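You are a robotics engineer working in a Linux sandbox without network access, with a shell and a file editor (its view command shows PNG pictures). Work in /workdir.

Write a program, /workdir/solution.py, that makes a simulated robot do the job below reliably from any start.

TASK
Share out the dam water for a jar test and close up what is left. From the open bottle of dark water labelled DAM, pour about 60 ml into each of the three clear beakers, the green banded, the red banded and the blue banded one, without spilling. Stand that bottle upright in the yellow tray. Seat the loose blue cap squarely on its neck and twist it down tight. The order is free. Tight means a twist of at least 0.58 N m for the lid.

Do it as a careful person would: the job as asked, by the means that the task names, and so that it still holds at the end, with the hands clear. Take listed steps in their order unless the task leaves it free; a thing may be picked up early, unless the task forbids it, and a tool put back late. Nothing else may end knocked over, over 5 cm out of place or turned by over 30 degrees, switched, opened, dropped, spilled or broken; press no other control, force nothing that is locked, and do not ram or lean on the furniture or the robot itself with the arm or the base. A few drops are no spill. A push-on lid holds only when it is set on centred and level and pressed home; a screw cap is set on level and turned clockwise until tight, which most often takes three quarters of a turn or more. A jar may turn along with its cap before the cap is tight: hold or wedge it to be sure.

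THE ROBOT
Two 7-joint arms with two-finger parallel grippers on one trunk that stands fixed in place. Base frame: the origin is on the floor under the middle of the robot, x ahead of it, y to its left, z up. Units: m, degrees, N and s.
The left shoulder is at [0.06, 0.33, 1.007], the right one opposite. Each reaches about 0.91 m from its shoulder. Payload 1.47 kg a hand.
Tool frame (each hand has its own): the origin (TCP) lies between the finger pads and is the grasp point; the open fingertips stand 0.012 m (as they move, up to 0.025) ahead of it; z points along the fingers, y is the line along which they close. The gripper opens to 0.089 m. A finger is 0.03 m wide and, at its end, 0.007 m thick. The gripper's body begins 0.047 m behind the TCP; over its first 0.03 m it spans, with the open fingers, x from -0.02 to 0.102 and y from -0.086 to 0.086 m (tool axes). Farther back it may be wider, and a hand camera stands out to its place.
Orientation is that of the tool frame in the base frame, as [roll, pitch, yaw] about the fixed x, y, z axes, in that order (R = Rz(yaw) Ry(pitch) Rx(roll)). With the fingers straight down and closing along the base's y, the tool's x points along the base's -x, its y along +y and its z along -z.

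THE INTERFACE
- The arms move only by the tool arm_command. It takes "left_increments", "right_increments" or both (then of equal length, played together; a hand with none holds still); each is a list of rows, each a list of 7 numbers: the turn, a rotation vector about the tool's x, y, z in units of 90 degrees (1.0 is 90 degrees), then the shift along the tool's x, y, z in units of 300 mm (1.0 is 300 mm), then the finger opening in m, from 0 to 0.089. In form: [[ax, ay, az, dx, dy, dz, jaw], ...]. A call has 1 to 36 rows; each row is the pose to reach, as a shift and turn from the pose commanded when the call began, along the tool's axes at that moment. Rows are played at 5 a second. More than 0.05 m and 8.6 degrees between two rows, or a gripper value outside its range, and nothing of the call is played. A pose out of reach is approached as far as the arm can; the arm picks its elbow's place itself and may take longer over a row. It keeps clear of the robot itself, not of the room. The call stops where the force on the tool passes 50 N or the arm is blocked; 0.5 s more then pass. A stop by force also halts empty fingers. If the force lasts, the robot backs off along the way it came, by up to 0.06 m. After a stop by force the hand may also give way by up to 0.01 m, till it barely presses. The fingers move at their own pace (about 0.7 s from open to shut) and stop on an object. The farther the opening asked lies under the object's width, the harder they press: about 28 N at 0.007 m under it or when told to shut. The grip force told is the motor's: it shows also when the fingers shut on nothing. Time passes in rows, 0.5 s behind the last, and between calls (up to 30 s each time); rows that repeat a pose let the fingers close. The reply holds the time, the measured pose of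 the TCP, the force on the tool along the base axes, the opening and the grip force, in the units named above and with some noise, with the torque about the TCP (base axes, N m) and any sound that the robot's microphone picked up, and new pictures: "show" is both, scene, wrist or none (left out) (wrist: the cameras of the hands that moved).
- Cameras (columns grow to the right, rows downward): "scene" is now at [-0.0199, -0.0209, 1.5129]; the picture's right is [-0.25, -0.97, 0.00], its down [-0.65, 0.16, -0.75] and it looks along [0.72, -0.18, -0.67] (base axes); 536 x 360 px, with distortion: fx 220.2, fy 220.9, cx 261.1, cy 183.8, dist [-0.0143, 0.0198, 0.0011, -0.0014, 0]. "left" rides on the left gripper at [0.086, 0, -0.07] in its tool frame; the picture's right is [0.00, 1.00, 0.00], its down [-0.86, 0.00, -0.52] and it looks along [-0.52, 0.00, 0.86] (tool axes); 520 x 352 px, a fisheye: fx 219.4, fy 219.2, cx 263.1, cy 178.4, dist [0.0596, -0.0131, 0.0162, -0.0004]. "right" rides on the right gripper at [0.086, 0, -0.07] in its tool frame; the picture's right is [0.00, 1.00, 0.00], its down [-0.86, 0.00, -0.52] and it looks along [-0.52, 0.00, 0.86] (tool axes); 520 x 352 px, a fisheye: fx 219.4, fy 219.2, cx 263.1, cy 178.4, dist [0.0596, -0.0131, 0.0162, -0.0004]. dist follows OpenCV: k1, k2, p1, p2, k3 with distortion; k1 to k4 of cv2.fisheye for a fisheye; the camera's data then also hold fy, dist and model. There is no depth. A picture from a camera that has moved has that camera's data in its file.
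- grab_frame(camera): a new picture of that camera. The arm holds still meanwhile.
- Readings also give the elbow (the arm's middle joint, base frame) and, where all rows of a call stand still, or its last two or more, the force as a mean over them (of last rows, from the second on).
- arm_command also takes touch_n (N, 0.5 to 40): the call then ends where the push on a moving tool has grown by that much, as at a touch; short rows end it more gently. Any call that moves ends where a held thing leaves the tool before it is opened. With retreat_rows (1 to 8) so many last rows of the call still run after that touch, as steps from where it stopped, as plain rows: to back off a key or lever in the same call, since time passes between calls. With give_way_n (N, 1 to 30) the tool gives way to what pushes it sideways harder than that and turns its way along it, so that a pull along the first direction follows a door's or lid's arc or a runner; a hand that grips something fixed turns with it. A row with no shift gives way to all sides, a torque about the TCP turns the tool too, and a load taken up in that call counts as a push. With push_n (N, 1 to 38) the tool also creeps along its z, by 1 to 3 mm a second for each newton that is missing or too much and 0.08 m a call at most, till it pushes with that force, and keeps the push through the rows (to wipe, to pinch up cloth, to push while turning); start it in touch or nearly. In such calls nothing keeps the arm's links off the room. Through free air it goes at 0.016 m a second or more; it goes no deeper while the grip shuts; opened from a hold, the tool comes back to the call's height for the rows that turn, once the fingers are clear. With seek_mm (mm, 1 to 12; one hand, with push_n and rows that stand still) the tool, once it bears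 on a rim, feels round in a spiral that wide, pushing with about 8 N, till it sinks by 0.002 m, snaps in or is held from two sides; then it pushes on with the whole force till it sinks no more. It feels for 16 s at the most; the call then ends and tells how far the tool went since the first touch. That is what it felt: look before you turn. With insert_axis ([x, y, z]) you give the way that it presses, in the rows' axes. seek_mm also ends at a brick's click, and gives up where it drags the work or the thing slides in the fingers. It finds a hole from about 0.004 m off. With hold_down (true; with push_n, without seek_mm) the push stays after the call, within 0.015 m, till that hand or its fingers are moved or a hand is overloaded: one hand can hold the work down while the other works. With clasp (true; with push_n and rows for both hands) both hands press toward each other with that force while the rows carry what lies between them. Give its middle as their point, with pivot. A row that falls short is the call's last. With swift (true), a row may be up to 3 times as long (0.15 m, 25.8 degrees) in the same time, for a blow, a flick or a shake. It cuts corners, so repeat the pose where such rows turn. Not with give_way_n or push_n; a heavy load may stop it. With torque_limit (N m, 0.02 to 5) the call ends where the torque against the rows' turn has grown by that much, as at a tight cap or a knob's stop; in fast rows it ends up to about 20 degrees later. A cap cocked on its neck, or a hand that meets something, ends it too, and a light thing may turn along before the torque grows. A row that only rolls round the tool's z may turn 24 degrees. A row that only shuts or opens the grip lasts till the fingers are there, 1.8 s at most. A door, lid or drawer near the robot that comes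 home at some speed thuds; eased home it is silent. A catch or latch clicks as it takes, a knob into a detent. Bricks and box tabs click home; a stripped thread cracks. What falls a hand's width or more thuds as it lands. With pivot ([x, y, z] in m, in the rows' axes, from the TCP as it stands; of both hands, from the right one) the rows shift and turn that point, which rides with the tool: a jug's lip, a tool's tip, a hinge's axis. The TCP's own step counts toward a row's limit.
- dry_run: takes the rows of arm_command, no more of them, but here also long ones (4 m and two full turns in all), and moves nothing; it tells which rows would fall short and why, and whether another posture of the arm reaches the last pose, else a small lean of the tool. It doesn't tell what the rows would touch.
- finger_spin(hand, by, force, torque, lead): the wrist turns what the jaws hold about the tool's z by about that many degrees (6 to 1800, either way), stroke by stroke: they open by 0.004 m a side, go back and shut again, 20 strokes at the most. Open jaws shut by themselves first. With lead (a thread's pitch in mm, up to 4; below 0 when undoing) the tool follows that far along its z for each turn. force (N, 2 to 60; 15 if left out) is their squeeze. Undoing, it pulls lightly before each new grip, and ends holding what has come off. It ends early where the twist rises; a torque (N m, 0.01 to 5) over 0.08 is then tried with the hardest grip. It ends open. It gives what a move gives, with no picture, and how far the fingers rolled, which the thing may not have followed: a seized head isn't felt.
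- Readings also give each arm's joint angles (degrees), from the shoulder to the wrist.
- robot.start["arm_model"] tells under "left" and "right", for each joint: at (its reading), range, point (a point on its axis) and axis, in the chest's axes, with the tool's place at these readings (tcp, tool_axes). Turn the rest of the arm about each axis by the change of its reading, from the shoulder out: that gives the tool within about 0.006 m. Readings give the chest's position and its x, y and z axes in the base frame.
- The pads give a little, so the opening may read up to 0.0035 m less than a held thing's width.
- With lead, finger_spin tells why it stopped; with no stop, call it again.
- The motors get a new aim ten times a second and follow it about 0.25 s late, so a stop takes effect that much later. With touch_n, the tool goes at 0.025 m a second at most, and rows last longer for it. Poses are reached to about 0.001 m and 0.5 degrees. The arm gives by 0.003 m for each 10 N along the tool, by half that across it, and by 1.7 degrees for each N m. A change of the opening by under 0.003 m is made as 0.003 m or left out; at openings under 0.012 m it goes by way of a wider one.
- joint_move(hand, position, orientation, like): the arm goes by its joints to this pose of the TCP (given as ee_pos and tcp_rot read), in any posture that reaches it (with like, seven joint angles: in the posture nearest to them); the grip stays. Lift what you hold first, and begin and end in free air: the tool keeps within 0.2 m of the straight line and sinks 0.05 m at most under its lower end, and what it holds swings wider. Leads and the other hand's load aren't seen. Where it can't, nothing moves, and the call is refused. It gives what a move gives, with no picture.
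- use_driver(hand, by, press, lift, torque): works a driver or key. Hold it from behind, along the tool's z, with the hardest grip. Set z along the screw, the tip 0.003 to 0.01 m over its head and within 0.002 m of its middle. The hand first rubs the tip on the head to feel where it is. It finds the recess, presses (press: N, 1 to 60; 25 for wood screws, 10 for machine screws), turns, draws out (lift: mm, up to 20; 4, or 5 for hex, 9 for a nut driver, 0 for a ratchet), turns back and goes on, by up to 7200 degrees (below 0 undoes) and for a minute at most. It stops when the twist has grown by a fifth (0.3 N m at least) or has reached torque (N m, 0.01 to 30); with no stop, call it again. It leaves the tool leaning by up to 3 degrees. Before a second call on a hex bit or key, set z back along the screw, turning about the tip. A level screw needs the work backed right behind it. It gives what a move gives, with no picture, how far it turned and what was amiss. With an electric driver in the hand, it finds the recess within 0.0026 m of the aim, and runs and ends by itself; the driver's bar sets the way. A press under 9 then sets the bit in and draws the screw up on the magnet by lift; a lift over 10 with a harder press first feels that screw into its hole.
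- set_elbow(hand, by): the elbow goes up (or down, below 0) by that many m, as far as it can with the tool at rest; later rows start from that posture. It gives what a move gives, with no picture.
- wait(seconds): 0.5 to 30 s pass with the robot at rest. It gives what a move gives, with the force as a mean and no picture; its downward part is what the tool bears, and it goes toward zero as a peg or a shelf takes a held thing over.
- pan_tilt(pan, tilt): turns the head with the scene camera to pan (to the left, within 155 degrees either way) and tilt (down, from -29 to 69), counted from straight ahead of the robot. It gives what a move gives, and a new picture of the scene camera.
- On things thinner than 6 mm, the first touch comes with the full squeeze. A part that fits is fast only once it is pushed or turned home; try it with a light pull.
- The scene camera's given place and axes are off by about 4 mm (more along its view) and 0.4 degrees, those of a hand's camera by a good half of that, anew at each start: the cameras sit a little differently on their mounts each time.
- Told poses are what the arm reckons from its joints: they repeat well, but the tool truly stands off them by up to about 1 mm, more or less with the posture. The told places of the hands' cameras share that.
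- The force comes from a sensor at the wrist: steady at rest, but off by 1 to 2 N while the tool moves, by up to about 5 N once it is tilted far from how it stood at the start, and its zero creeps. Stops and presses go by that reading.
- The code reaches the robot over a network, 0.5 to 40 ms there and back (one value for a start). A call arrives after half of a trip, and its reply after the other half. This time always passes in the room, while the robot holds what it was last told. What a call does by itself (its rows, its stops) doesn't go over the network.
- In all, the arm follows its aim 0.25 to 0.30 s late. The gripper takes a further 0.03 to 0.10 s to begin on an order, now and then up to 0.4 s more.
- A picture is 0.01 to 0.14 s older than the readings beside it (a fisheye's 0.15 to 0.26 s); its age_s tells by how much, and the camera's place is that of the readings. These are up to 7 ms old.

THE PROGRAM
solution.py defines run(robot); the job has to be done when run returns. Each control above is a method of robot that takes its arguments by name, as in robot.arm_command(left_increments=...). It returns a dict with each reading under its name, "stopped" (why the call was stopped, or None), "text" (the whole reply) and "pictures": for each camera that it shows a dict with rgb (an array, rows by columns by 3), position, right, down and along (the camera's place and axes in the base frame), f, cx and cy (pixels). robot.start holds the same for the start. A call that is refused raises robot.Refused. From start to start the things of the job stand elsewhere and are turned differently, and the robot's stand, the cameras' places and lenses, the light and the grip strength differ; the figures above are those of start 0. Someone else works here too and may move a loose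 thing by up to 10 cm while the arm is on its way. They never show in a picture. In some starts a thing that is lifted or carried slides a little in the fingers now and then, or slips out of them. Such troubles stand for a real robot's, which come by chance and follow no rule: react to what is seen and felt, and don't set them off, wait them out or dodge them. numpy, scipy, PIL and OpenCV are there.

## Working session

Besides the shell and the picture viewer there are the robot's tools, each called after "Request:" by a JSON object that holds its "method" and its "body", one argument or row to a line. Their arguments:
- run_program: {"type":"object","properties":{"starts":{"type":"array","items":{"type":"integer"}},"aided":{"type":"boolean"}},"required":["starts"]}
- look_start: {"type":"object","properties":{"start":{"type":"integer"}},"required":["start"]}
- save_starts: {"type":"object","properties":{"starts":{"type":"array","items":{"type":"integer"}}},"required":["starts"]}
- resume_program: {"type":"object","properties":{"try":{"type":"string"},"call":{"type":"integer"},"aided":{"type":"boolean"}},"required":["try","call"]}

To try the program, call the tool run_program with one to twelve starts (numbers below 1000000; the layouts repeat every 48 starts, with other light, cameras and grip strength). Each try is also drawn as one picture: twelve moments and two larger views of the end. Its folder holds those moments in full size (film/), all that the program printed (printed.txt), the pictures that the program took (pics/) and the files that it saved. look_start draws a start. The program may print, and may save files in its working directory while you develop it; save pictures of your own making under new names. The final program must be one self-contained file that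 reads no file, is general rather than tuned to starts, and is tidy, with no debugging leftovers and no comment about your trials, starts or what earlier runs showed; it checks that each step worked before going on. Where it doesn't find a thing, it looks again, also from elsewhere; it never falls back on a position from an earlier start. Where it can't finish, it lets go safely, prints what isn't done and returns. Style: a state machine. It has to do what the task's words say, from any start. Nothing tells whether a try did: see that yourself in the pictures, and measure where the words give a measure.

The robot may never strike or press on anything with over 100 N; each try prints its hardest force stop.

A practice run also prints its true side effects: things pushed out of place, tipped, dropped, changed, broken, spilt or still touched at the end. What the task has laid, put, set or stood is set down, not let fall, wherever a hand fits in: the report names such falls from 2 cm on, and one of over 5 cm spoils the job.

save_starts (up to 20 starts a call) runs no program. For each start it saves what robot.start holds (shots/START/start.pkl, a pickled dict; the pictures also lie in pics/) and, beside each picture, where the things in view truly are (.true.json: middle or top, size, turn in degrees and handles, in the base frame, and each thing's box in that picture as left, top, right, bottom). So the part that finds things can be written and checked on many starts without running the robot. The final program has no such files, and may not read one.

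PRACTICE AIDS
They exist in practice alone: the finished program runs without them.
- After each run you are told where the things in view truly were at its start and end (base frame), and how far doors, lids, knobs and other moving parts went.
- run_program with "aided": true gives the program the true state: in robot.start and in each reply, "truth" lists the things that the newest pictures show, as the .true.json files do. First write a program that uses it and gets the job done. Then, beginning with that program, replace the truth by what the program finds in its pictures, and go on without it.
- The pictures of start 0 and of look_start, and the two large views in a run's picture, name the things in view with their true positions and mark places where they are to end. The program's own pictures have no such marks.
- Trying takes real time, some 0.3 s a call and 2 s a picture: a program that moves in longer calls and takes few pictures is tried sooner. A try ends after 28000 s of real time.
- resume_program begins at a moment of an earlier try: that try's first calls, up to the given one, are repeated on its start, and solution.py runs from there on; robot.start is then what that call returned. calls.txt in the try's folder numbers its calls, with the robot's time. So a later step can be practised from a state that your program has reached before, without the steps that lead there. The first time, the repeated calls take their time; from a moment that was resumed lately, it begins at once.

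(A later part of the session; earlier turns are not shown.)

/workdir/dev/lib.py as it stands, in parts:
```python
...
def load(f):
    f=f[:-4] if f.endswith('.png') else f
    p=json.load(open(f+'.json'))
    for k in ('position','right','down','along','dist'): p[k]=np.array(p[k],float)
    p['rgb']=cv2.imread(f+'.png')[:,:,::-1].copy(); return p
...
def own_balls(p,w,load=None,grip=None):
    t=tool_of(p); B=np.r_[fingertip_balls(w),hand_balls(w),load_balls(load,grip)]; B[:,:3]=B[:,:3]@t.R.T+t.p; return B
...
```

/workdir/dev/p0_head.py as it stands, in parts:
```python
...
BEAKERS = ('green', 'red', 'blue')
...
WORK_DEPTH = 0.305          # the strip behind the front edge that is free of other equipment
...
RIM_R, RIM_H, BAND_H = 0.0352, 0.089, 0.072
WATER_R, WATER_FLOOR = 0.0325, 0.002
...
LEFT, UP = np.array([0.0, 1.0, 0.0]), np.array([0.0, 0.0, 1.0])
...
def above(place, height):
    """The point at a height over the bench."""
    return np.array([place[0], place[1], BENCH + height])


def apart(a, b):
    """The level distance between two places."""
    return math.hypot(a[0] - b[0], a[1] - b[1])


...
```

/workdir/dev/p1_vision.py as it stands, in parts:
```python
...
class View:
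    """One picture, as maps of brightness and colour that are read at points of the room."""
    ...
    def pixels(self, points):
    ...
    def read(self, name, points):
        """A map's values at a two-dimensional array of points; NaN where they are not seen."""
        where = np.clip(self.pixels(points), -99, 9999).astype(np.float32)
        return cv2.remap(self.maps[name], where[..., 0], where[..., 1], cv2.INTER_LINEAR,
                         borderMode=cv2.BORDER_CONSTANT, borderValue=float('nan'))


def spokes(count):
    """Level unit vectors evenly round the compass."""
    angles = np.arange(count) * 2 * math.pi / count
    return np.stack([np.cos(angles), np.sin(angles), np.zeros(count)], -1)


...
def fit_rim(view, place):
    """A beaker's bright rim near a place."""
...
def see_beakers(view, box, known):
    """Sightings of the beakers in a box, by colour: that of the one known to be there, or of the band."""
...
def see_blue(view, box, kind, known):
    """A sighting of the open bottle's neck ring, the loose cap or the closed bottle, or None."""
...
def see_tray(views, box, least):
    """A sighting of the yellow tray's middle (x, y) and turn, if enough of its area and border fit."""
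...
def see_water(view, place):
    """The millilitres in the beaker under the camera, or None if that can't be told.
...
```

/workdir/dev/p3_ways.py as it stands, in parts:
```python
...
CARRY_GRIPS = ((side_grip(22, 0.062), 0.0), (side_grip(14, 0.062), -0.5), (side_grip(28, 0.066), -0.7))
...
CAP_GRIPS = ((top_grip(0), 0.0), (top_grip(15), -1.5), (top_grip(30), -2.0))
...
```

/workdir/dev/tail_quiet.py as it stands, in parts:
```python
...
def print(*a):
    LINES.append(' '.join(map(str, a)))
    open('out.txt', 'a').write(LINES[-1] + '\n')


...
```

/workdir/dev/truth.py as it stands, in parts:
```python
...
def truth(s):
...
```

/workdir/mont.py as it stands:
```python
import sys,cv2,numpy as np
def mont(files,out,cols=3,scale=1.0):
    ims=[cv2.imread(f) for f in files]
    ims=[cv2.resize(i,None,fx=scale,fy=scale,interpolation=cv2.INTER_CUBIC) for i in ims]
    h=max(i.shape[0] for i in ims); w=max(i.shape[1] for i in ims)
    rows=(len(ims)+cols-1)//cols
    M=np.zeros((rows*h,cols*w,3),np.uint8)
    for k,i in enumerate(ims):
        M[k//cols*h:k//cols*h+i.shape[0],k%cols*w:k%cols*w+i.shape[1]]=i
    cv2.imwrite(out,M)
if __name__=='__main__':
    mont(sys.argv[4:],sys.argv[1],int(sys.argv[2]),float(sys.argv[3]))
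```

Request:
{"method": "run_program", "body": {
  "starts": [2021,2024,2026,2030,2031,2032,2033,2034,2035,2036,2037,2039]
}}

```text
start 2021: the program ran to its end; ended at 325 s after 185 calls; force stops 0; side effects: none; picture: runs/025_start2021/film.png
truly, at the start (base frame, m): sample bottle middle [0.698, 0.397, 0.946], turned 48.0 degrees; green banded beaker middle [0.693, -0.032, 0.925], turned -85.0 degrees; red banded beaker middle [0.725, -0.182, 0.925], turned -165.0 degrees; blue banded beaker middle [0.612, 0.123, 0.925], turned 17.0 degrees; yellow fittings tray top [0.675, 0.624, 0.883], turned -97.0 degrees
truly, at the end (base frame, m): sample bottle middle [0.672, 0.633, 0.95], turned 102.0 degrees; green banded beaker middle [0.693, -0.032, 0.925], turned -85.0 degrees; red banded beaker middle [0.725, -0.182, 0.925], turned -165.0 degrees; blue banded beaker middle [0.612, 0.123, 0.925], turned 17.0 degrees; yellow fittings tray top [0.675, 0.624, 0.883], turned -97.0 degrees; lid middle [0.672, 0.633, 1.013], turned 158.0 degrees
truly, parts that move: vials drawer slides from 0 (shut) to 368 (open) mm: 0 at the start, 0 to 0 on the way, 0 at the end; acidity meter read button slides from 0 (shut) to 3 (open) mm: -0 at the start, -0 to -0 on the way, -0 at the end; acidity meter power button slides from 0 (shut) to 3 (open) mm: -0 at the start, -0 to -0 on the way, -0 at the end; ball valve handle turns from 0 (shut) to 90 (open) degrees: -0 at the start, -0 to -0 on the way, -0 at the end; pump rollers turns from 0 (shut) to 360 (open) degrees: -0 at the start, -0 to -0 on the way, -0 at the end; dosing pump dose dial turns from 0 (shut) to 120 (open) degrees: -0 at the start, -0 to -0 on the way, -0 at the end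; turbidity meter read button slides from 0 (shut) to 3 (open) mm: -0 at the start, -0 to -0 on the way, -0 at the end; elbows drawer slides from 0 (shut) to 368 (open) mm: 0 at the start, 0 to 0 on the way, 0 at the end
survey
take_bottle
pour
  the red beaker has 12 ml
  the red beaker has 55 ml
  the red beaker has 59 ml
pour
  the blue beaker has 44 ml
  the blue beaker has 63 ml
pour
  the green beaker has 34 ml
  the green beaker has 63 ml
pour
set_down
take_cap
steady_bottle
seat_cap
tighten
  the cap bears a twist of 0.66 N m
leave_bottle
take_bottle
stand_in_tray
survey
Done.

start 2024: the program ran to its end; ended at 315 s after 177 calls; force stops 0; side effects: none; picture: runs/025_start2024/film.png
truly, at the start (base frame, m): sample bottle middle [0.747, 0.117, 0.946], turned 14.0 degrees; green banded beaker middle [0.75, -0.101, 0.925], turned -119.0 degrees; red banded beaker middle [0.624, -0.328, 0.925], turned 146.0 degrees; blue banded beaker middle [0.629, -0.057, 0.925], turned 21.0 degrees; yellow fittings tray top [0.693, 0.38, 0.883], turned 81.0 degrees
truly, at the end (base frame, m): sample bottle middle [0.695, 0.38, 0.95], turned 78.0 degrees; green banded beaker middle [0.75, -0.101, 0.925], turned -119.0 degrees; red banded beaker middle [0.624, -0.328, 0.925], turned 147.0 degrees; blue banded beaker middle [0.629, -0.057, 0.925], turned 21.0 degrees; yellow fittings tray top [0.693, 0.38, 0.883], turned 81.0 degrees; lid middle [0.695, 0.38, 1.013], turned -141.0 degrees; fittings tray middle [0.693, 0.38, 0.9], turned 81.0 degrees
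truly, parts that move: turbidity meter power button slides from 0 (shut) to 3 (open) mm: -0 at the start, -0 to -0 on the way, -0 at the end; turbidity meter zero button slides from 0 (shut) to 3 (open) mm: -0 at the start, -0 to -0 on the way, -0 at the end; ball valve handle turns from 0 (shut) to 90 (open) degrees: -0 at the start, -0 to -0 on the way, -0 at the end; elbows drawer slides from 0 (shut) to 368 (open) mm: 0 at the start, 0 to 0 on the way, 0 at the end; turbidity meter read button slides from 0 (shut) to 3 (open) mm: -0 at the start, -0 to -0 on the way, -0 at the end; acidity meter read button slides from 0 (shut) to 3 (open) mm: -0 at the start, -0 to -0 on the way, -0 at the end; acidity meter power button slides from 0 (shut) to 3 (open) mm: -0 at the start, -0 to -0 on the way, -0 at the end; vials drawer slides from 0 (shut) to 368 (open) mm: 0 at the start, 0 to 0 on the way, 0 at the end
survey
take_bottle
pour
  the red beaker has 12 ml
  the red beaker has 60 ml
pour
  the green beaker has 45 ml
  the green beaker has 57 ml
pour
  the blue beaker has 41 ml
  the blue beaker has 57 ml
pour
set_down
take_cap
steady_bottle
seat_cap
tighten
  the cap bears a twist of 0.71 N m
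leave_bottle
take_bottle
stand_in_tray
survey
Done.

start 2026: the program ran to its end; ended at 318 s after 182 calls; force stops 0; side effects: none; picture: runs/025_start2026/film.png
truly, at the start (base frame, m): sample bottle middle [0.801, -0.105, 0.946], turned -104.0 degrees; green banded beaker middle [0.842, -0.35, 0.925], turned -108.0 degrees; red banded beaker middle [0.796, -0.465, 0.925], turned -158.0 degrees; blue banded beaker middle [0.662, -0.304, 0.925], turned -150.0 degrees; yellow fittings tray top [0.74, 0.288, 0.883], turned 137.0 degrees; lid middle [0.68, -0.046, 0.888], turned 0.0 degrees
truly, at the end (base frame, m): sample bottle middle [0.739, 0.287, 0.95], turned -63.0 degrees; green banded beaker middle [0.842, -0.35, 0.925], turned -108.0 degrees; red banded beaker middle [0.796, -0.465, 0.925], turned -158.0 degrees; blue banded beaker middle [0.662, -0.304, 0.925], turned -150.0 degrees; yellow fittings tray top [0.74, 0.288, 0.883], turned 137.0 degrees; lid middle [0.739, 0.287, 1.013], turned 175.0 degrees; fittings tray middle [0.74, 0.288, 0.9], turned 137.0 degrees
truly, parts that move: ball valve handle turns from 0 (shut) to 90 (open) degrees: -0 at the start, -0 to -0 on the way, -0 at the end; turbidity meter read button slides from 0 (shut) to 3 (open) mm: -0 at the start, -0 to -0 on the way, -0 at the end; turbidity meter zero button slides from 0 (shut) to 3 (open) mm: -0 at the start, -0 to -0 on the way, -0 at the end; elbows drawer slides from 0 (shut) to 368 (open) mm: 0 at the start, 0 to 0 on the way, 0 at the end; pump rollers turns from 0 (shut) to 360 (open) degrees: -0 at the start, -0 to -0 on the way, -0 at the end; dosing pump dose dial turns from 0 (shut) to 120 (open) degrees: -0 at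 the start, -0 to -0 on the way, -0 at the end; acidity meter read button slides from 0 (shut) to 3 (open) mm: -0 at the start, -0 to -0 on the way, -0 at the end; turbidity meter power button slides from 0 (shut) to 3 (open) mm: -0 at the start, -0 to -0 on the way, -0 at the end
survey
take_bottle
pour
  the red beaker has 13 ml
  the red beaker has 55 ml
  the red beaker has 62 ml
pour
  the green beaker has 44 ml
  the green beaker has 57 ml
pour
  the blue beaker has 38 ml
  the blue beaker has 60 ml
pour
set_down
take_cap
steady_bottle
seat_cap
tighten
  the cap bears a twist of 0.71 N m
leave_bottle
take_bottle
stand_in_tray
survey
Done.

start 2030: the program ran to its end; ended at 309 s after 178 calls; force stops 0; side effects: none; picture: runs/025_start2030/film.png
truly, at the start (base frame, m): sample bottle middle [0.711, 0.181, 0.946], turned 108.0 degrees; green banded beaker middle [0.717, 0.088, 0.925], turned -88.0 degrees; red banded beaker middle [0.72, -0.045, 0.925], turned -171.0 degrees; blue banded beaker middle [0.611, -0.001, 0.925], turned -45.0 degrees; yellow fittings tray top [0.672, 0.42, 0.883], turned -109.0 degrees
truly, at the end (base frame, m): sample bottle middle [0.667, 0.413, 0.95], turned 159.0 degrees; green banded beaker middle [0.717, 0.088, 0.925], turned -88.0 degrees; red banded beaker middle [0.72, -0.045, 0.925], turned -171.0 degrees; blue banded beaker middle [0.611, -0.001, 0.925], turned -45.0 degrees; yellow fittings tray top [0.672, 0.42, 0.883], turned -110.0 degrees; lid middle [0.667, 0.413, 1.013], turned 52.0 degrees; fittings tray middle [0.672, 0.42, 0.9], turned -110.0 degrees
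truly, parts that move: acidity meter read button slides from 0 (shut) to 3 (open) mm: -0 at the start, -0 to -0 on the way, -0 at the end; acidity meter power button slides from 0 (shut) to 3 (open) mm: -0 at the start, -0 to -0 on the way, -0 at the end; vials drawer slides from 0 (shut) to 368 (open) mm: 0 at the start, 0 to 0 on the way, 0 at the end; turbidity meter power button slides from 0 (shut) to 3 (open) mm: -0 at the start, -0 to -0 on the way, -0 at the end; turbidity meter zero button slides from 0 (shut) to 3 (open) mm: -0 at the start, -0 to -0 on the way, -0 at the end; turbidity meter read button slides from 0 (shut) to 3 (open) mm: -0 at the start, -0 to -0 on the way, -0 at the end; turbidity meter lid turns from 0 (shut) to 100 (open) degrees: -0 at the start, -0 to -0 on the way, -0 at the end; ball valve handle turns from 0 (shut) to 90 (open) degrees: -0 at the start, -0 to -0 on the way, -0 at the end
survey
take_bottle
pour
  the red beaker has 16 ml
  the red beaker has 57 ml
pour
  the blue beaker has 36 ml
  the blue beaker has 61 ml
pour
  the green beaker has 41 ml
  the green beaker has 59 ml
pour
set_down
take_cap
steady_bottle
seat_cap
  the cap has slid by 8 mm
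tighten
  the cap bears a twist of 0.65 N m
leave_bottle
take_bottle
stand_in_tray
survey
Done.

start 2031: the program ran to its end; ended at 316 s after 178 calls; force stops 0; side effects: none; picture: runs/025_start2031/film.png
truly, at the start (base frame, m): sample bottle middle [0.761, 0.007, 0.946], turned 173.0 degrees; green banded beaker middle [0.749, -0.125, 0.925], turned -48.0 degrees; red banded beaker middle [0.828, -0.276, 0.925], turned -134.0 degrees; blue banded beaker middle [0.664, -0.353, 0.925], turned 23.0 degrees; yellow fittings tray top [0.7, 0.219, 0.883], turned -109.0 degrees
truly, at the end (base frame, m): sample bottle middle [0.697, 0.209, 0.95], turned -162.0 degrees; green banded beaker middle [0.749, -0.125, 0.925], turned -48.0 degrees; red banded beaker middle [0.828, -0.276, 0.925], turned -134.0 degrees; blue banded beaker middle [0.664, -0.353, 0.925], turned 23.0 degrees; yellow fittings tray top [0.7, 0.219, 0.883], turned -109.0 degrees; lid middle [0.697, 0.209, 1.013], turned 95.0 degrees; fittings tray middle [0.7, 0.219, 0.9], turned -109.0 degrees
truly, parts that move: turbidity meter zero button slides from 0 (shut) to 3 (open) mm: -0 at the start, -0 to -0 on the way, -0 at the end; ball valve handle turns from 0 (shut) to 90 (open) degrees: -0 at the start, -0 to -0 on the way, -0 at the end; elbows drawer slides from 0 (shut) to 368 (open) mm: 0 at the start, 0 to 0 on the way, 0 at the end; pump rollers turns from 0 (shut) to 360 (open) degrees: -0 at the start, -0 to -0 on the way, -0 at the end; turbidity meter power button slides from 0 (shut) to 3 (open) mm: -0 at the start, -0 to -0 on the way, -0 at the end
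survey
take_bottle
pour
  the blue beaker has 8 ml
  the blue beaker has 57 ml
pour
  the red beaker has 41 ml
  the red beaker has 62 ml
pour
  the green beaker has 39 ml
  the green beaker has 59 ml
pour
set_down
take_cap
steady_bottle
seat_cap
  the cap has slid by 3 mm
tighten
  the cap bears a twist of 0.66 N m
leave_bottle
take_bottle
stand_in_tray
survey
Done.

start 2032: the program ran to its end; ended at 321 s after 183 calls; force stops 0; side effects: none; picture: runs/025_start2032/film.png
truly, at the start (base frame, m): sample bottle middle [0.644, 0.095, 0.946], turned -71.0 degrees; green banded beaker middle [0.767, 0.148, 0.925], turned -131.0 degrees; red banded beaker middle [0.595, -0.202, 0.925], turned 150.0 degrees; blue banded beaker middle [0.661, -0.08, 0.925], turned -89.0 degrees; yellow fittings tray top [0.644, 0.57, 0.883], turned 80.0 degrees
truly, at the end (base frame, m): sample bottle middle [0.637, 0.575, 0.95], turned -1.0 degrees; green banded beaker middle [0.767, 0.148, 0.925], turned -131.0 degrees; red banded beaker middle [0.595, -0.202, 0.925], turned 150.0 degrees; blue banded beaker middle [0.661, -0.08, 0.925], turned -89.0 degrees; yellow fittings tray top [0.644, 0.57, 0.883], turned 80.0 degrees; lid middle [0.637, 0.575, 1.013], turned 101.0 degrees; fittings tray middle [0.644, 0.57, 0.9], turned 80.0 degrees
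truly, parts that move: turbidity meter power button slides from 0 (shut) to 3 (open) mm: -0 at the start, -0 to -0 on the way, -0 at the end; turbidity meter zero button slides from 0 (shut) to 3 (open) mm: -0 at the start, -0 to -0 on the way, -0 at the end; ball valve handle turns from 0 (shut) to 90 (open) degrees: -0 at the start, -0 to -0 on the way, -0 at the end; acidity meter read button slides from 0 (shut) to 3 (open) mm: -0 at the start, -0 to -0 on the way, -0 at the end; electrode arm slides from 0 (shut) to 90 (open) mm: 0.1 at the start, 0.1 to 0.1 on the way, 0.1 at the end; left glassware cupboard door turns from 0 (shut) to 100 (open) degrees: 0 at the start, 0 to 0 on the way, 0 at the end; vials drawer slides from 0 (shut) to 368 (open) mm: 0 at the start, 0 to 0 on the way, 0 at the end; dishes drawer slides from 0 (shut) to 368 (open) mm: 0 at the start, 0 to 0 on the way, 0 at the end
survey
take_bottle
pour
  the red beaker has 0 ml
  the red beaker has 58 ml
pour
  the green beaker has 32 ml
  the green beaker has 58 ml
pour
  the blue beaker has 36 ml
  the blue beaker has 58 ml
pour
set_down
take_cap
steady_bottle
seat_cap
seat_cap
tighten
  the cap bears a twist of 0.73 N m
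leave_bottle
take_bottle
stand_in_tray
survey
Done.

start 2033: the program ran to its end; ended at 328 s after 189 calls; force stops 0; side effects: none; picture: runs/025_start2033/film.png
truly, at the start (base frame, m): sample bottle middle [0.79, 0.139, 0.946], turned 45.0 degrees; green banded beaker middle [0.764, -0.007, 0.925], turned -85.0 degrees; red banded beaker middle [0.754, -0.247, 0.925], turned -157.0 degrees; blue banded beaker middle [0.719, -0.148, 0.925], turned -176.0 degrees; yellow fittings tray top [0.665, 0.556, 0.883], turned 7.0 degrees; lid middle [0.63, 0.201, 0.888], turned 0.0 degrees
truly, at the end (base frame, m): sample bottle middle [0.671, 0.575, 0.95], turned 127.0 degrees; green banded beaker middle [0.764, -0.007, 0.925], turned -85.0 degrees; red banded beaker middle [0.754, -0.247, 0.925], turned -157.0 degrees; blue banded beaker middle [0.719, -0.148, 0.925], turned -176.0 degrees; yellow fittings tray top [0.665, 0.556, 0.883], turned 6.0 degrees; lid middle [0.671, 0.575, 1.013], turned 128.0 degrees; fittings tray middle [0.665, 0.556, 0.9], turned 6.0 degrees
truly, parts that move: turbidity meter power button slides from 0 (shut) to 3 (open) mm: -0 at the start, -0 to -0 on the way, -0 at the end; turbidity meter zero button slides from 0 (shut) to 3 (open) mm: -0 at the start, -0 to -0 on the way, -0 at the end; turbidity meter read button slides from 0 (shut) to 3 (open) mm: -0 at the start, -0 to -0 on the way, -0 at the end; ball valve handle turns from 0 (shut) to 90 (open) degrees: -0 at the start, -0 to -0 on the way, -0 at the end; pump rollers turns from 0 (shut) to 360 (open) degrees: -0 at the start, -0 to -0 on the way, -0 at the end; elbows drawer slides from 0 (shut) to 368 (open) mm: 0 at the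 start, 0 to 0 on the way, 0 at the end; dosing pump dose dial turns from 0 (shut) to 120 (open) degrees: -0 at the start, -0 to -0 on the way, -0 at the end; left glassware cupboard door turns from 0 (shut) to 100 (open) degrees: 0 at the start, 0 to 0 on the way, 0 at the end
survey
take_bottle
pour
  the red beaker has 12 ml
  the red beaker has 55 ml
  the red beaker has 57 ml
pour
  the green beaker has 45 ml
  the green beaker has 63 ml
pour
  the blue beaker has 39 ml
  the blue beaker has 56 ml
pour
set_down
take_cap
steady_bottle
seat_cap
tighten
  the cap bears a twist of 0.65 N m
leave_bottle
take_bottle
stand_in_tray
survey
Done.

start 2034: the program ran to its end; ended at 332 s after 187 calls; force stops 0; side effects: none; picture: runs/025_start2034/film.png
truly, at the start (base frame, m): sample bottle middle [0.725, 0.144, 0.946], turned 99.0 degrees; green banded beaker middle [0.767, -0.158, 0.925], turned 108.0 degrees; red banded beaker middle [0.706, -0.272, 0.925], turned -61.0 degrees; blue banded beaker middle [0.704, -0.059, 0.925], turned -7.0 degrees; yellow fittings tray top [0.723, 0.426, 0.883], turned -32.0 degrees
truly, at the end (base frame, m): sample bottle middle [0.724, 0.431, 0.95], turned 125.0 degrees; green banded beaker middle [0.767, -0.158, 0.925], turned 108.0 degrees; red banded beaker middle [0.706, -0.272, 0.925], turned -61.0 degrees; blue banded beaker middle [0.704, -0.059, 0.925], turned -7.0 degrees; yellow fittings tray top [0.723, 0.426, 0.883], turned -32.0 degrees; lid middle [0.724, 0.431, 1.013], turned 26.0 degrees; fittings tray middle [0.723, 0.426, 0.9], turned -32.0 degrees
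truly, parts that move: turbidity meter power button slides from 0 (shut) to 3 (open) mm: -0 at the start, -0 to -0 on the way, -0 at the end; turbidity meter zero button slides from 0 (shut) to 3 (open) mm: -0 at the start, -0 to -0 on the way, -0 at the end; turbidity meter read button slides from 0 (shut) to 3 (open) mm: -0 at the start, -0 to -0 on the way, -0 at the end; ball valve handle turns from 0 (shut) to 90 (open) degrees: -0 at the start, -0 to -0 on the way, -0 at the end; elbows drawer slides from 0 (shut) to 368 (open) mm: 0 at the start, 0 to 0 on the way, 0 at the end; vials drawer slides from 0 (shut) to 368 (open) mm: 0 at the start, 0 to 0 on the way, 0 at the end; acidity meter power button slides from 0 (shut) to 3 (open) mm: -0 at the start, -0 to -0 on the way, -0 at the end; acidity meter read button slides from 0 (shut) to 3 (open) mm: -0 at the start, -0 to -0 on the way, -0 at the end
survey
take_bottle
pour
  the green beaker has 13 ml
  the green beaker has 63 ml
pour
  the red beaker has 35 ml
  the red beaker has 54 ml
  the red beaker has 58 ml
pour
  the blue beaker has 48 ml
  the blue beaker has 60 ml
pour
set_down
take_cap
steady_bottle
seat_cap
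tighten
  the cap bears a twist of 0.65 N m
leave_bottle
take_bottle
stand_in_tray
survey
Done.

start 2035: the program ran to its end; ended at 330 s after 188 calls; force stops 0; side effects: none; picture: runs/025_start2035/film.png
truly, at the start (base frame, m): sample bottle middle [0.742, -0.051, 0.946], turned 116.0 degrees; green banded beaker middle [0.617, -0.159, 0.925], turned 86.0 degrees; red banded beaker middle [0.729, -0.476, 0.925], turned -4.0 degrees; blue banded beaker middle [0.597, -0.275, 0.925], turned -142.0 degrees; yellow fittings tray top [0.664, 0.133, 0.883], turned 9.0 degrees
truly, at the end (base frame, m): sample bottle middle [0.667, 0.128, 0.95], turned 168.0 degrees; green banded beaker middle [0.617, -0.159, 0.925], turned 86.0 degrees; red banded beaker middle [0.729, -0.476, 0.925], turned -4.0 degrees; blue banded beaker middle [0.597, -0.275, 0.925], turned -142.0 degrees; yellow fittings tray top [0.664, 0.133, 0.883], turned 9.0 degrees; lid middle [0.667, 0.128, 1.013], turned 83.0 degrees; fittings tray middle [0.664, 0.133, 0.9], turned 9.0 degrees
truly, parts that move: turbidity meter power button slides from 0 (shut) to 3 (open) mm: -0 at the start, -0 to -0 on the way, -0 at the end; turbidity meter zero button slides from 0 (shut) to 3 (open) mm: -0 at the start, -0 to -0 on the way, -0 at the end; turbidity meter read button slides from 0 (shut) to 3 (open) mm: -0 at the start, -0 to -0 on the way, -0 at the end; ball valve handle turns from 0 (shut) to 90 (open) degrees: -0 at the start, -0 to -0 on the way, -0 at the end; elbows drawer slides from 0 (shut) to 368 (open) mm: 0 at the start, 0 to 0 on the way, 0 at the end; vials drawer slides from 0 (shut) to 368 (open) mm: 0 at the start, 0 to 0 on the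 way, 0 at the end
survey
take_bottle
pour
  the blue beaker has 11 ml
  the blue beaker has 54 ml
  the blue beaker has 60 ml
pour
  the red beaker has 44 ml
  the red beaker has 60 ml
pour
  the green beaker has 37 ml
  the green beaker has 60 ml
pour
set_down
take_cap
steady_bottle
seat_cap
tighten
  the cap bears a twist of 0.65 N m
leave_bottle
take_bottle
stand_in_tray
survey
Done.

start 2036: the program ran to its end; ended at 356 s after 208 calls; force stops 0; side effects: none; picture: runs/025_start2036/film.png
truly, at the start (base frame, m): sample bottle middle [0.728, -0.18, 0.946], turned -74.0 degrees; green banded beaker middle [0.82, -0.211, 0.925], turned 0.0 degrees; red banded beaker middle [0.678, -0.439, 0.925], turned 160.0 degrees; blue banded beaker middle [0.744, -0.323, 0.925], turned 152.0 degrees; yellow fittings tray top [0.763, 0.113, 0.883], turned 6.0 degrees; lid middle [0.68, -0.051, 0.888], turned 0.0 degrees; fittings tray middle [0.763, 0.113, 0.9], turned 6.0 degrees
truly, at the end (base frame, m): sample bottle middle [0.759, 0.111, 0.95], turned -74.0 degrees; green banded beaker middle [0.82, -0.211, 0.925], turned 0.0 degrees; red banded beaker middle [0.678, -0.439, 0.925], turned 160.0 degrees; blue banded beaker middle [0.744, -0.323, 0.925], turned 151.0 degrees; yellow fittings tray top [0.763, 0.113, 0.883], turned 6.0 degrees; lid middle [0.759, 0.111, 1.013], turned 28.0 degrees; fittings tray middle [0.763, 0.113, 0.9], turned 6.0 degrees
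truly, parts that move: ball valve handle turns from 0 (shut) to 90 (open) degrees: -0 at the start, -0 to -0 on the way, -0 at the end; turbidity meter read button slides from 0 (shut) to 3 (open) mm: -0 at the start, -0 to -0 on the way, -0 at the end; elbows drawer slides from 0 (shut) to 368 (open) mm: 0 at the start, 0 to 0 on the way, 0 at the end; turbidity meter zero button slides from 0 (shut) to 3 (open) mm: -0 at the start, -0 to -0 on the way, -0 at the end; turbidity meter power button slides from 0 (shut) to 3 (open) mm: -0 at the start, -0 to -0 on the way, -0 at the end
survey
take_bottle
pour
  the red beaker has 11 ml
  the red beaker has 55 ml
  the red beaker has 62 ml
pour
  the green beaker has 45 ml
  the green beaker has 63 ml
pour
  the blue beaker has 38 ml
  the blue beaker has 57 ml
pour
set_down
take_cap
  the cap has left the right hand
recover
survey
take_cap
steady_bottle
seat_cap
  the cap has slid by 2 mm
tighten
  the cap bears a twist of 0.65 N m
leave_bottle
take_bottle
stand_in_tray
survey
Done.

start 2037: the program ran to its end; ended at 322 s after 187 calls; force stops 0; side effects: none; picture: runs/025_start2037/film.png
truly, at the start (base frame, m): sample bottle middle [0.7, 0.043, 0.946], turned -58.0 degrees; green banded beaker middle [0.796, 0.002, 0.925], turned -6.0 degrees; red banded beaker middle [0.753, -0.192, 0.925], turned -172.0 degrees; blue banded beaker middle [0.702, -0.094, 0.925], turned 102.0 degrees; yellow fittings tray top [0.743, 0.502, 0.883], turned -150.0 degrees
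truly, at the end (base frame, m): sample bottle middle [0.746, 0.509, 0.95], turned -38.0 degrees; green banded beaker middle [0.796, 0.002, 0.925], turned -6.0 degrees; red banded beaker middle [0.753, -0.192, 0.925], turned -173.0 degrees; blue banded beaker middle [0.702, -0.094, 0.925], turned 102.0 degrees; yellow fittings tray top [0.743, 0.502, 0.883], turned -150.0 degrees; lid middle [0.746, 0.509, 1.013], turned 50.0 degrees
truly, parts that move: turbidity meter power button slides from 0 (shut) to 3 (open) mm: -0 at the start, -0 to -0 on the way, -0 at the end; turbidity meter zero button slides from 0 (shut) to 3 (open) mm: -0 at the start, -0 to -0 on the way, -0 at the end; ball valve handle turns from 0 (shut) to 90 (open) degrees: -0 at the start, -0 to -0 on the way, -0 at the end; turbidity meter read button slides from 0 (shut) to 3 (open) mm: -0 at the start, -0 to -0 on the way, -0 at the end; electrode arm slides from 0 (shut) to 90 (open) mm: 0.1 at the start, 0.1 to 0.1 on the way, 0.1 at the end; acidity meter read button slides from 0 (shut) to 3 (open) mm: -0 at the start, -0 to -0 on the way, -0 at the end; vials drawer slides from 0 (shut) to 368 (open) mm: 0 at the start, 0 to 0 on the way, 0 at the end; left glassware cupboard door turns from 0 (shut) to 100 (open) degrees: 0 at the start, 0 to 0 on the way, 0 at the end
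survey
take_bottle
pour
  the red beaker has 12 ml
  the red beaker has 56 ml
  the red beaker has 57 ml
pour
  the green beaker has 50 ml
  the green beaker has 56 ml
pour
  the blue beaker has 38 ml
  the blue beaker has 61 ml
pour
set_down
take_cap
steady_bottle
seat_cap
tighten
  the cap bears a twist of 0.66 N m
leave_bottle
take_bottle
stand_in_tray
survey
Done.

start 2039: the program ran to its end; ended at 321 s after 181 calls; force stops 0; side effects: none; picture: runs/025_start2039/film.png
truly, at the start (base frame, m): sample bottle middle [0.748, 0.118, 0.946], turned -142.0 degrees; green banded beaker middle [0.609, -0.251, 0.925], turned -101.0 degrees; red banded beaker middle [0.776, -0.292, 0.925], turned 170.0 degrees; blue banded beaker middle [0.62, -0.062, 0.925], turned -157.0 degrees; yellow fittings tray top [0.688, 0.396, 0.883], turned 20.0 degrees; lid middle [0.63, 0.077, 0.888], turned 0.0 degrees
truly, at the end (base frame, m): sample bottle middle [0.686, 0.406, 0.95], turned -74.0 degrees; green banded beaker middle [0.609, -0.251, 0.925], turned -102.0 degrees; red banded beaker middle [0.776, -0.292, 0.925], turned 170.0 degrees; blue banded beaker middle [0.62, -0.062, 0.925], turned -157.0 degrees; yellow fittings tray top [0.688, 0.396, 0.883], turned 20.0 degrees; lid middle [0.686, 0.406, 1.013], turned -137.0 degrees; fittings tray middle [0.688, 0.396, 0.9], turned 20.0 degrees
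truly, parts that move: turbidity meter power button slides from 0 (shut) to 3 (open) mm: -0 at the start, -0 to -0 on the way, -0 at the end; turbidity meter zero button slides from 0 (shut) to 3 (open) mm: -0 at the start, -0 to -0 on the way, -0 at the end; ball valve handle turns from 0 (shut) to 90 (open) degrees: -0 at the start, -0 to -0 on the way, -0 at the end; turbidity meter read button slides from 0 (shut) to 3 (open) mm: -0 at the start, -0 to -0 on the way, -0 at the end; pump rollers turns from 0 (shut) to 360 (open) degrees: -0 at the start, -0 to -0 on the way, -0 at the end; dosing pump dose dial turns from 0 (shut) to 120 (open) degrees: -0 at the start, -0 to -0 on the way, -0 at the end; vials drawer slides from 0 (shut) to 368 (open) mm: 0 at the start, 0 to 0 on the way, 0 at the end; left glassware cupboard door turns from 0 (shut) to 100 (open) degrees: 0 at the start, 0 to 0 on the way, 0 at the end
survey
take_bottle
pour
  the green beaker has 17 ml
  the green beaker has 57 ml
pour
  the red beaker has 41 ml
  the red beaker has 64 ml
pour
  the blue beaker has 34 ml
  the blue beaker has 64 ml
pour
set_down
take_cap
steady_bottle
seat_cap
tighten
  the cap bears a twist of 0.65 N m
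leave_bottle
take_bottle
stand_in_tray
survey
Done.
```

```bash
cd /workdir && cmp solution.py dev/clean_v1.py && echo "solution.py = the clean build that ran"; ls runs/025_start2021 runs/025_start2021/film; python3 -c "
import cv2,glob
for f in ['runs/025_start2021/film.png']+sorted(glob.glob('runs/025_start2021/film/*'))[-3:]: print(f,cv2.imread(f).shape)"; ls runs/025_start2021/pics/*.png | tail -3; cat dev/lib.py | head -40
```

```text
solution.py = the clean build that ran
runs/025_start2021:
calls.txt
film
film.png
pics
printed.txt
solution.py

runs/025_start2021/film:
00_0s.png
01_21s.png
02_44s.png
03_63s.png
04_85s.png
05_103s.png
06_134s.png
07_161s.png
08_193s.png
09_243s.png
10_288s.png
11_325s.png
runs/025_start2021/film.png (1000, 1280, 3)
runs/025_start2021/film/09_243s.png (400, 640, 3)
runs/025_start2021/film/10_288s.png (400, 640, 3)
runs/025_start2021/film/11_325s.png (400, 640, 3)
runs/025_start2021/pics/213_left.png
runs/025_start2021/pics/217_right.png
runs/025_start2021/pics/218_left.png
import json,glob,sys,time,pickle,os
from truth import truth
for f in ('p0_head.py','p1_vision.py','p2_model.py','p3_ways.py','p4_hand.py','p5_job.py'):
    exec(compile(open('/workdir/dev/'+f).read(),f,'exec'))
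np.set_printoptions(precision=4,suppress=True,linewidth=160)
def load(f):
    f=f[:-4] if f.endswith('.png') else f
    p=json.load(open(f+'.json'))
    for k in ('position','right','down','along','dist'): p[k]=np.array(p[k],float)
    p['rgb']=cv2.imread(f+'.png')[:,:,::-1].copy(); return p
def tool_of(p):
    C=np.array([[0,1,0],[-0.8563,0,-0.5166],[-0.5166,0,0.8563]]).T
    R=np.array([p['right'],p['down'],p['along']]).T@C.T
    R=Rotation.from_matrix(R).as_matrix()
    return Pose(p['position']-R@CAMERA,R)
def frame_of(p,grip):
    t=tool_of(p); A=t.R@grip.R.T; return Pose(t.p-A@grip.p,A)
def own_balls(p,w,load=None,grip=None):
    t=tool_of(p); B=np.r_[fingertip_balls(w),hand_balls(w),load_balls(load,grip)]; B[:,:3]=B[:,:3]@t.R.T+t.p; return B
def draw(p,pts,col=(0,255,0),im=None,sc=2):
    if im is None: im=cv2.resize(p['rgb'][:,:,::-1].copy(),None,fx=sc,fy=sc,interpolation=cv2.INTER_CUBIC)
    for u,v in View(p).pixels(pts): 
        if abs(u)<2000 and abs(v)<2000: cv2.circle(im,(int((u+.5)*sc),int((v+.5)*sc)),1,col,-1)
    return im
```

View /workdir/runs/025_start2036/film.png

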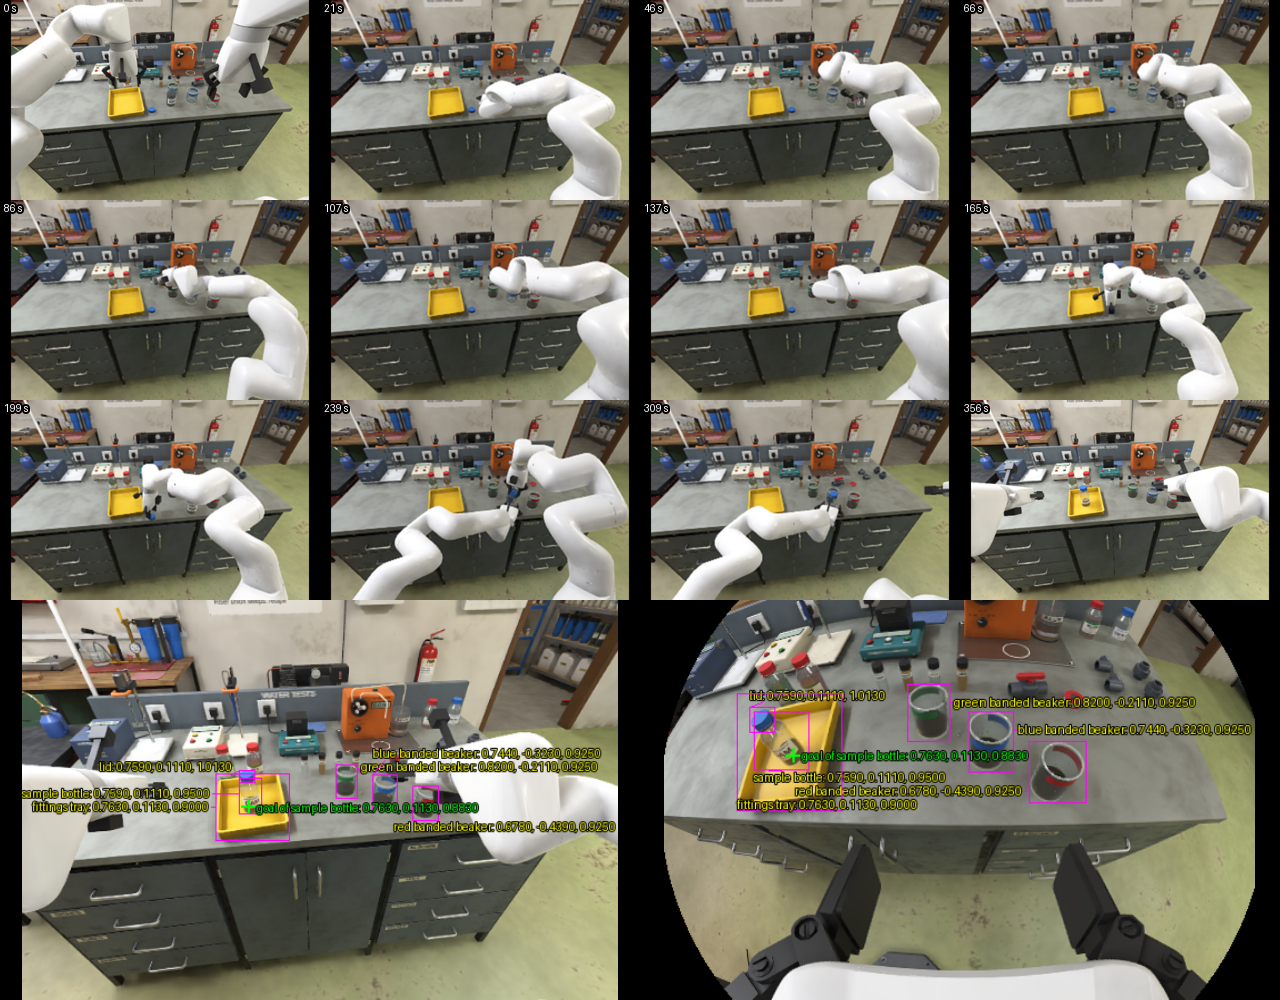

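```bash
cd /workdir/dev && cat > t_end.py <<'E'
"""close-ups of the three beakers and the bottle in the last survey pictures of runs"""
from lib import *
rows=[]
for run in sys.argv[2:]:
    s=int(run.split('start')[-1]); T=truth(s%48); P=[load(f) for f in sorted(glob.glob(run+'/pics/*.png'))[-2:]]; tiles=[]
    for name in (*BEAKERS,'tray'):
        c=above(T[name],.05 if name=='tray' else .04); p=min(P,key=lambda p:np.linalg.norm(p['position']-c)); u,v=View(p).pixels(c)
        half=(.125 if name=='tray' else .066)*p['f']/np.linalg.norm(p['position']-c); k=75/half
        tiles.append(cv2.warpAffine(p['rgb'][:,:,::-1],np.array([[k,0,75-k*u],[0,k,75-k*v]]),(150,150),flags=cv2.INTER_CUBIC))
    im=np.hstack(tiles); cv2.putText(im,str(s),(2,13),0,.5,(0,255,255)); rows.append(cv2.copyMakeBorder(im,0,4,0,10,0))
if len(rows)%2: rows.append(rows[0]*0)
cv2.imwrite(sys.argv[1],np.vstack([np.hstack(rows[k:k+2]) for k in range(0,len(rows),2)]))
E
python3 t_end.py /tmp/end.png ../runs/025_start*; R=../runs/025_start2032; ls $R/pics/*.png | xargs -n1 basename | sed 's/.png//' | tr '\n' ' '; echo; awk '{printf "%s:%s ",$1,substr($4,1,4)}' $R/calls.txt | cut -c1-1800
```

```text
000_left 000_right 000_scene 004_right 005_left 009_left 012_left 014_left 017_left 019_left 021_left 028_left 031_left 039_left 046_left 054_left 057_left 065_left 073_left 079_left 082_left 090_left 097_left 103_left 110_left 112_left 117_left 119_left 124_left 129_right 132_right 134_right 136_right 141_left 145_left 147_left 153_left 159_left 161_left 188_left 192_left 194_left 196_left 198_left 200_left 204_left 206_left 211_left 215_right 216_left 
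1:join 2:join 3:grab 4:grab 5:join 6:join 7:grab 8:dry_ 9:arm_ 10:grab 11:arm_ 12:grab 13:arm_ 14:grab 15:arm_ 16:grab 17:arm_ 18:grab 19:dry_ 20:dry_ 21:dry_ 22:arm_ 23:grab 24:arm_ 25:arm_ 26:grab 27:arm_ 28:arm_ 29:wait 30:arm_ 31:wait 32:grab 33:arm_ 34:arm_ 35:wait 36:arm_ 37:wait 38:grab 39:arm_ 40:arm_ 41:dry_ 42:dry_ 43:arm_ 44:grab 45:arm_ 46:arm_ 47:grab 48:arm_ 49:arm_ 50:wait 51:arm_ 52:wait 53:grab 54:arm_ 55:arm_ 56:wait 57:arm_ 58:wait 59:grab 60:arm_ 61:arm_ 62:dry_ 63:arm_ 64:grab 65:arm_ 66:arm_ 67:grab 68:arm_ 69:arm_ 70:wait 71:arm_ 72:wait 73:grab 74:arm_ 75:arm_ 76:wait 77:arm_ 78:wait 79:grab 80:arm_ 81:arm_ 82:dry_ 83:arm_ 84:grab 85:arm_ 86:arm_ 87:arm_ 88:arm_ 89:grab 90:join 91:grab 92:dry_ 93:arm_ 94:arm_ 95:grab 96:arm_ 97:grab 98:arm_ 99:arm_ 100:arm_ 101:grab 102:dry_ 103:arm_ 104:join 105:grab 106:dry_ 107:arm_ 108:grab 109:arm_ 110:grab 111:arm_ 112:grab 113:arm_ 114:dry_ 115:arm_ 116:grab 117:arm_ 118:dry_ 119:arm_ 120:grab 121:arm_ 122:grab 123:arm_ 124:arm_ 125:arm_ 126:arm_ 127:grab 128:arm_ 129:arm_ 130:dry_ 131:arm_ 132:grab 133:arm_ 134:grab 135:arm_ 136:arm_ 137:fing 138:fing 139:arm_ 140:arm_ 141:arm_ 142:arm_ 143:arm_ 144:arm_ 145:arm_ 146:arm_ 147:arm_ 148:arm_ 149:arm_ 150:arm_ 151:join 152:arm_ 153:arm_ 154:arm_ 155:join 156:join 157:grab 158:dry_ 159:arm_ 160:arm_ 161:grab 162:arm_ 163:grab 164:arm_ 165:grab 166:arm_ 167:grab 168:arm_ 169:grab 170:dry_ 171:arm_ 172:grab 173:arm_ 174:grab 175:arm_ 176:arm_ 177:arm_ 178:arm_ 179:grab 180:join 181:join 182:grab 183:grab 
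```

View /tmp/end.png

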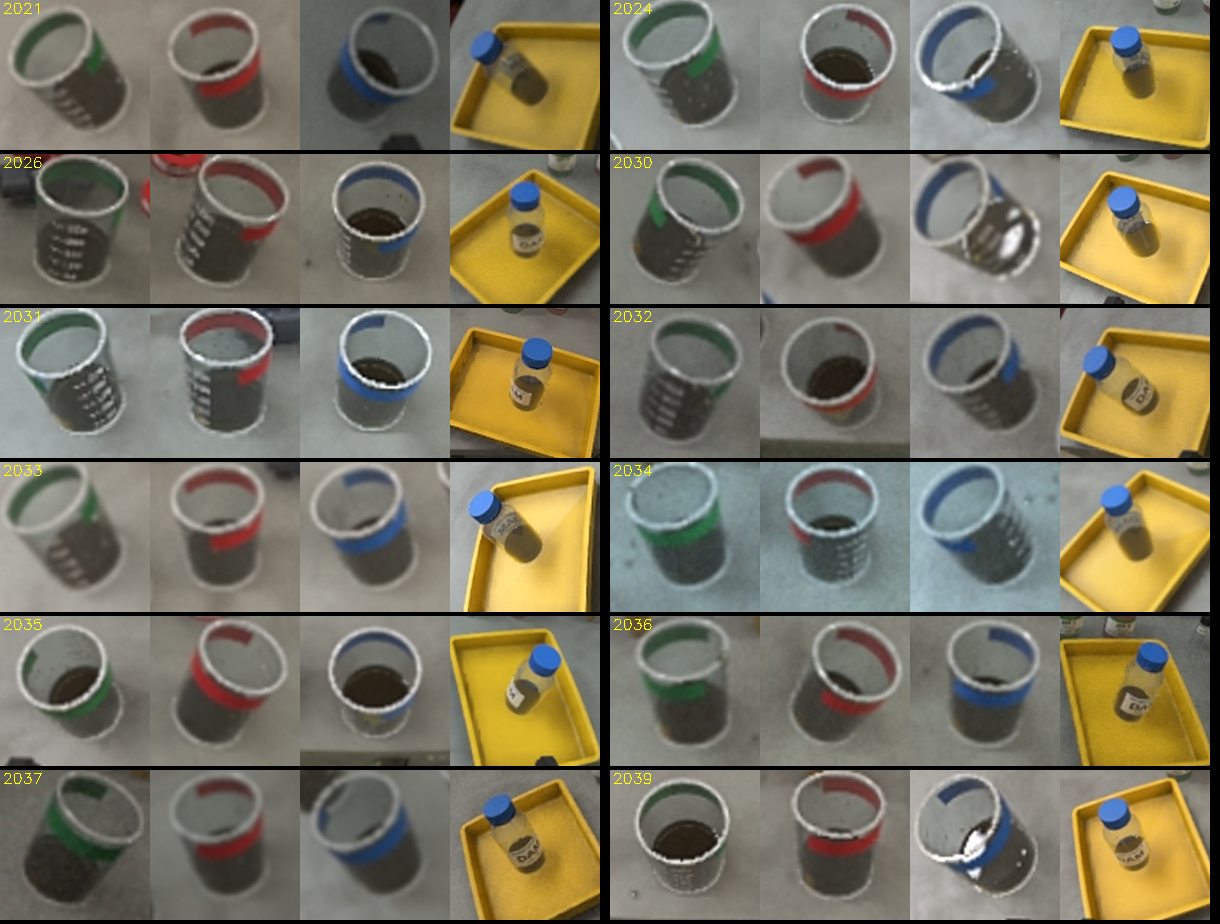

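```bash
cd /workdir/dev && R=../runs/025_start2032/pics; python3 /workdir/mont.py /tmp/m.png 2 1.2 $R/039_left.png $R/046_left.png $R/141_left.png $R/145_left.png; python3 - <<'E'
from lib import *
R='../runs/025_start2032/pics/'; T=truth(2032%48); edge=json.load(open('edges.json'))[str(2032%48)]['edge']; box=(edge,edge+WORK_DEPTH,-.8,.8)
for f in ('039_left','046_left'):
    p=load(R+f); v=View(p,own_balls(p,.058,'bottle',CARRY_GRIPS[0][0])); rim=fit_rim(v,T['red'])
    foot=v.eye+(rim.centre-v.eye)*RIM_R/rim.radius-UP*RIM_H; out=spokes(144); wall=foot+out*WATER_R; lever=((wall-v.eye)*out).sum(1)
    fl=1-v.read('dark',foot+UP*.01+out*np.array([.006,.012,.018])[:,None,None]); dry=1-v.read('dark',wall[lever>.03]+UP*np.array([.045,.05,.055])[:,None,None])
    print(f,see_water(v,T['red']),'floor',np.nanpercentile(fl,[10,50,90]).round(2),'dry',np.nanpercentile(dry,[10,50,90]).round(2))
for f in ('129_right','132_right','134_right','136_right','141_left','145_left','147_left'):
    p=load(R+f); cap='left' in f; v=View(p,own_balls(p,.0415 if cap else .089,'cap' if cap else None,CAP_GRIPS[0][0]))
    s=see_blue(v,box,'bottle',{k:np.array(x) for k,x in T.items()}); print(f,s and (s.place.round(4),round(s.worth,1)),{k:(round(apart(x.place,T[k])*1e3),round(x.worth,1)) for k,x in see_beakers(v,box,T).items()}, (t:=see_tray([v],box,.62)) and (round(apart(t.place,T['tray'])*1e3),round(t.worth,1)))
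E
```

```text
039_left -16.579506790621018 floor [0.17 0.18 0.19] dry [0.31 0.33 0.35]
046_left 58.22445481829164 floor [0.09 0.1  0.11] dry [0.31 0.33 0.35]
129_right (array([0.6029, 0.0879]), np.float64(3.4)) {'green': (8, np.float64(1.3))} (15, np.float64(1.1))
132_right (array([0.6005, 0.089 ]), np.float64(3.5)) {'green': (5, np.float64(1.3)), 'blue': (2, np.float64(1.1))} (12, np.float64(1.1))
134_right (array([0.6026, 0.0858]), np.float64(2.7)) {'blue': (5, np.float64(1.7))} (19, np.float64(1.1))
136_right (array([0.6029, 0.085 ]), np.float64(8.4)) {} (17, np.float64(1.2))
141_left (array([0.5976, 0.0906]), np.float64(6.0)) {'blue': (2, np.float64(1.3))} (10, np.float64(1.2))
145_left (array([0.5977, 0.0907]), np.float64(6.1)) {} (10, np.float64(1.2))
147_left (array([0.5996, 0.0887]), np.float64(6.0)) {'green': (3, np.float64(2.9))} None
```

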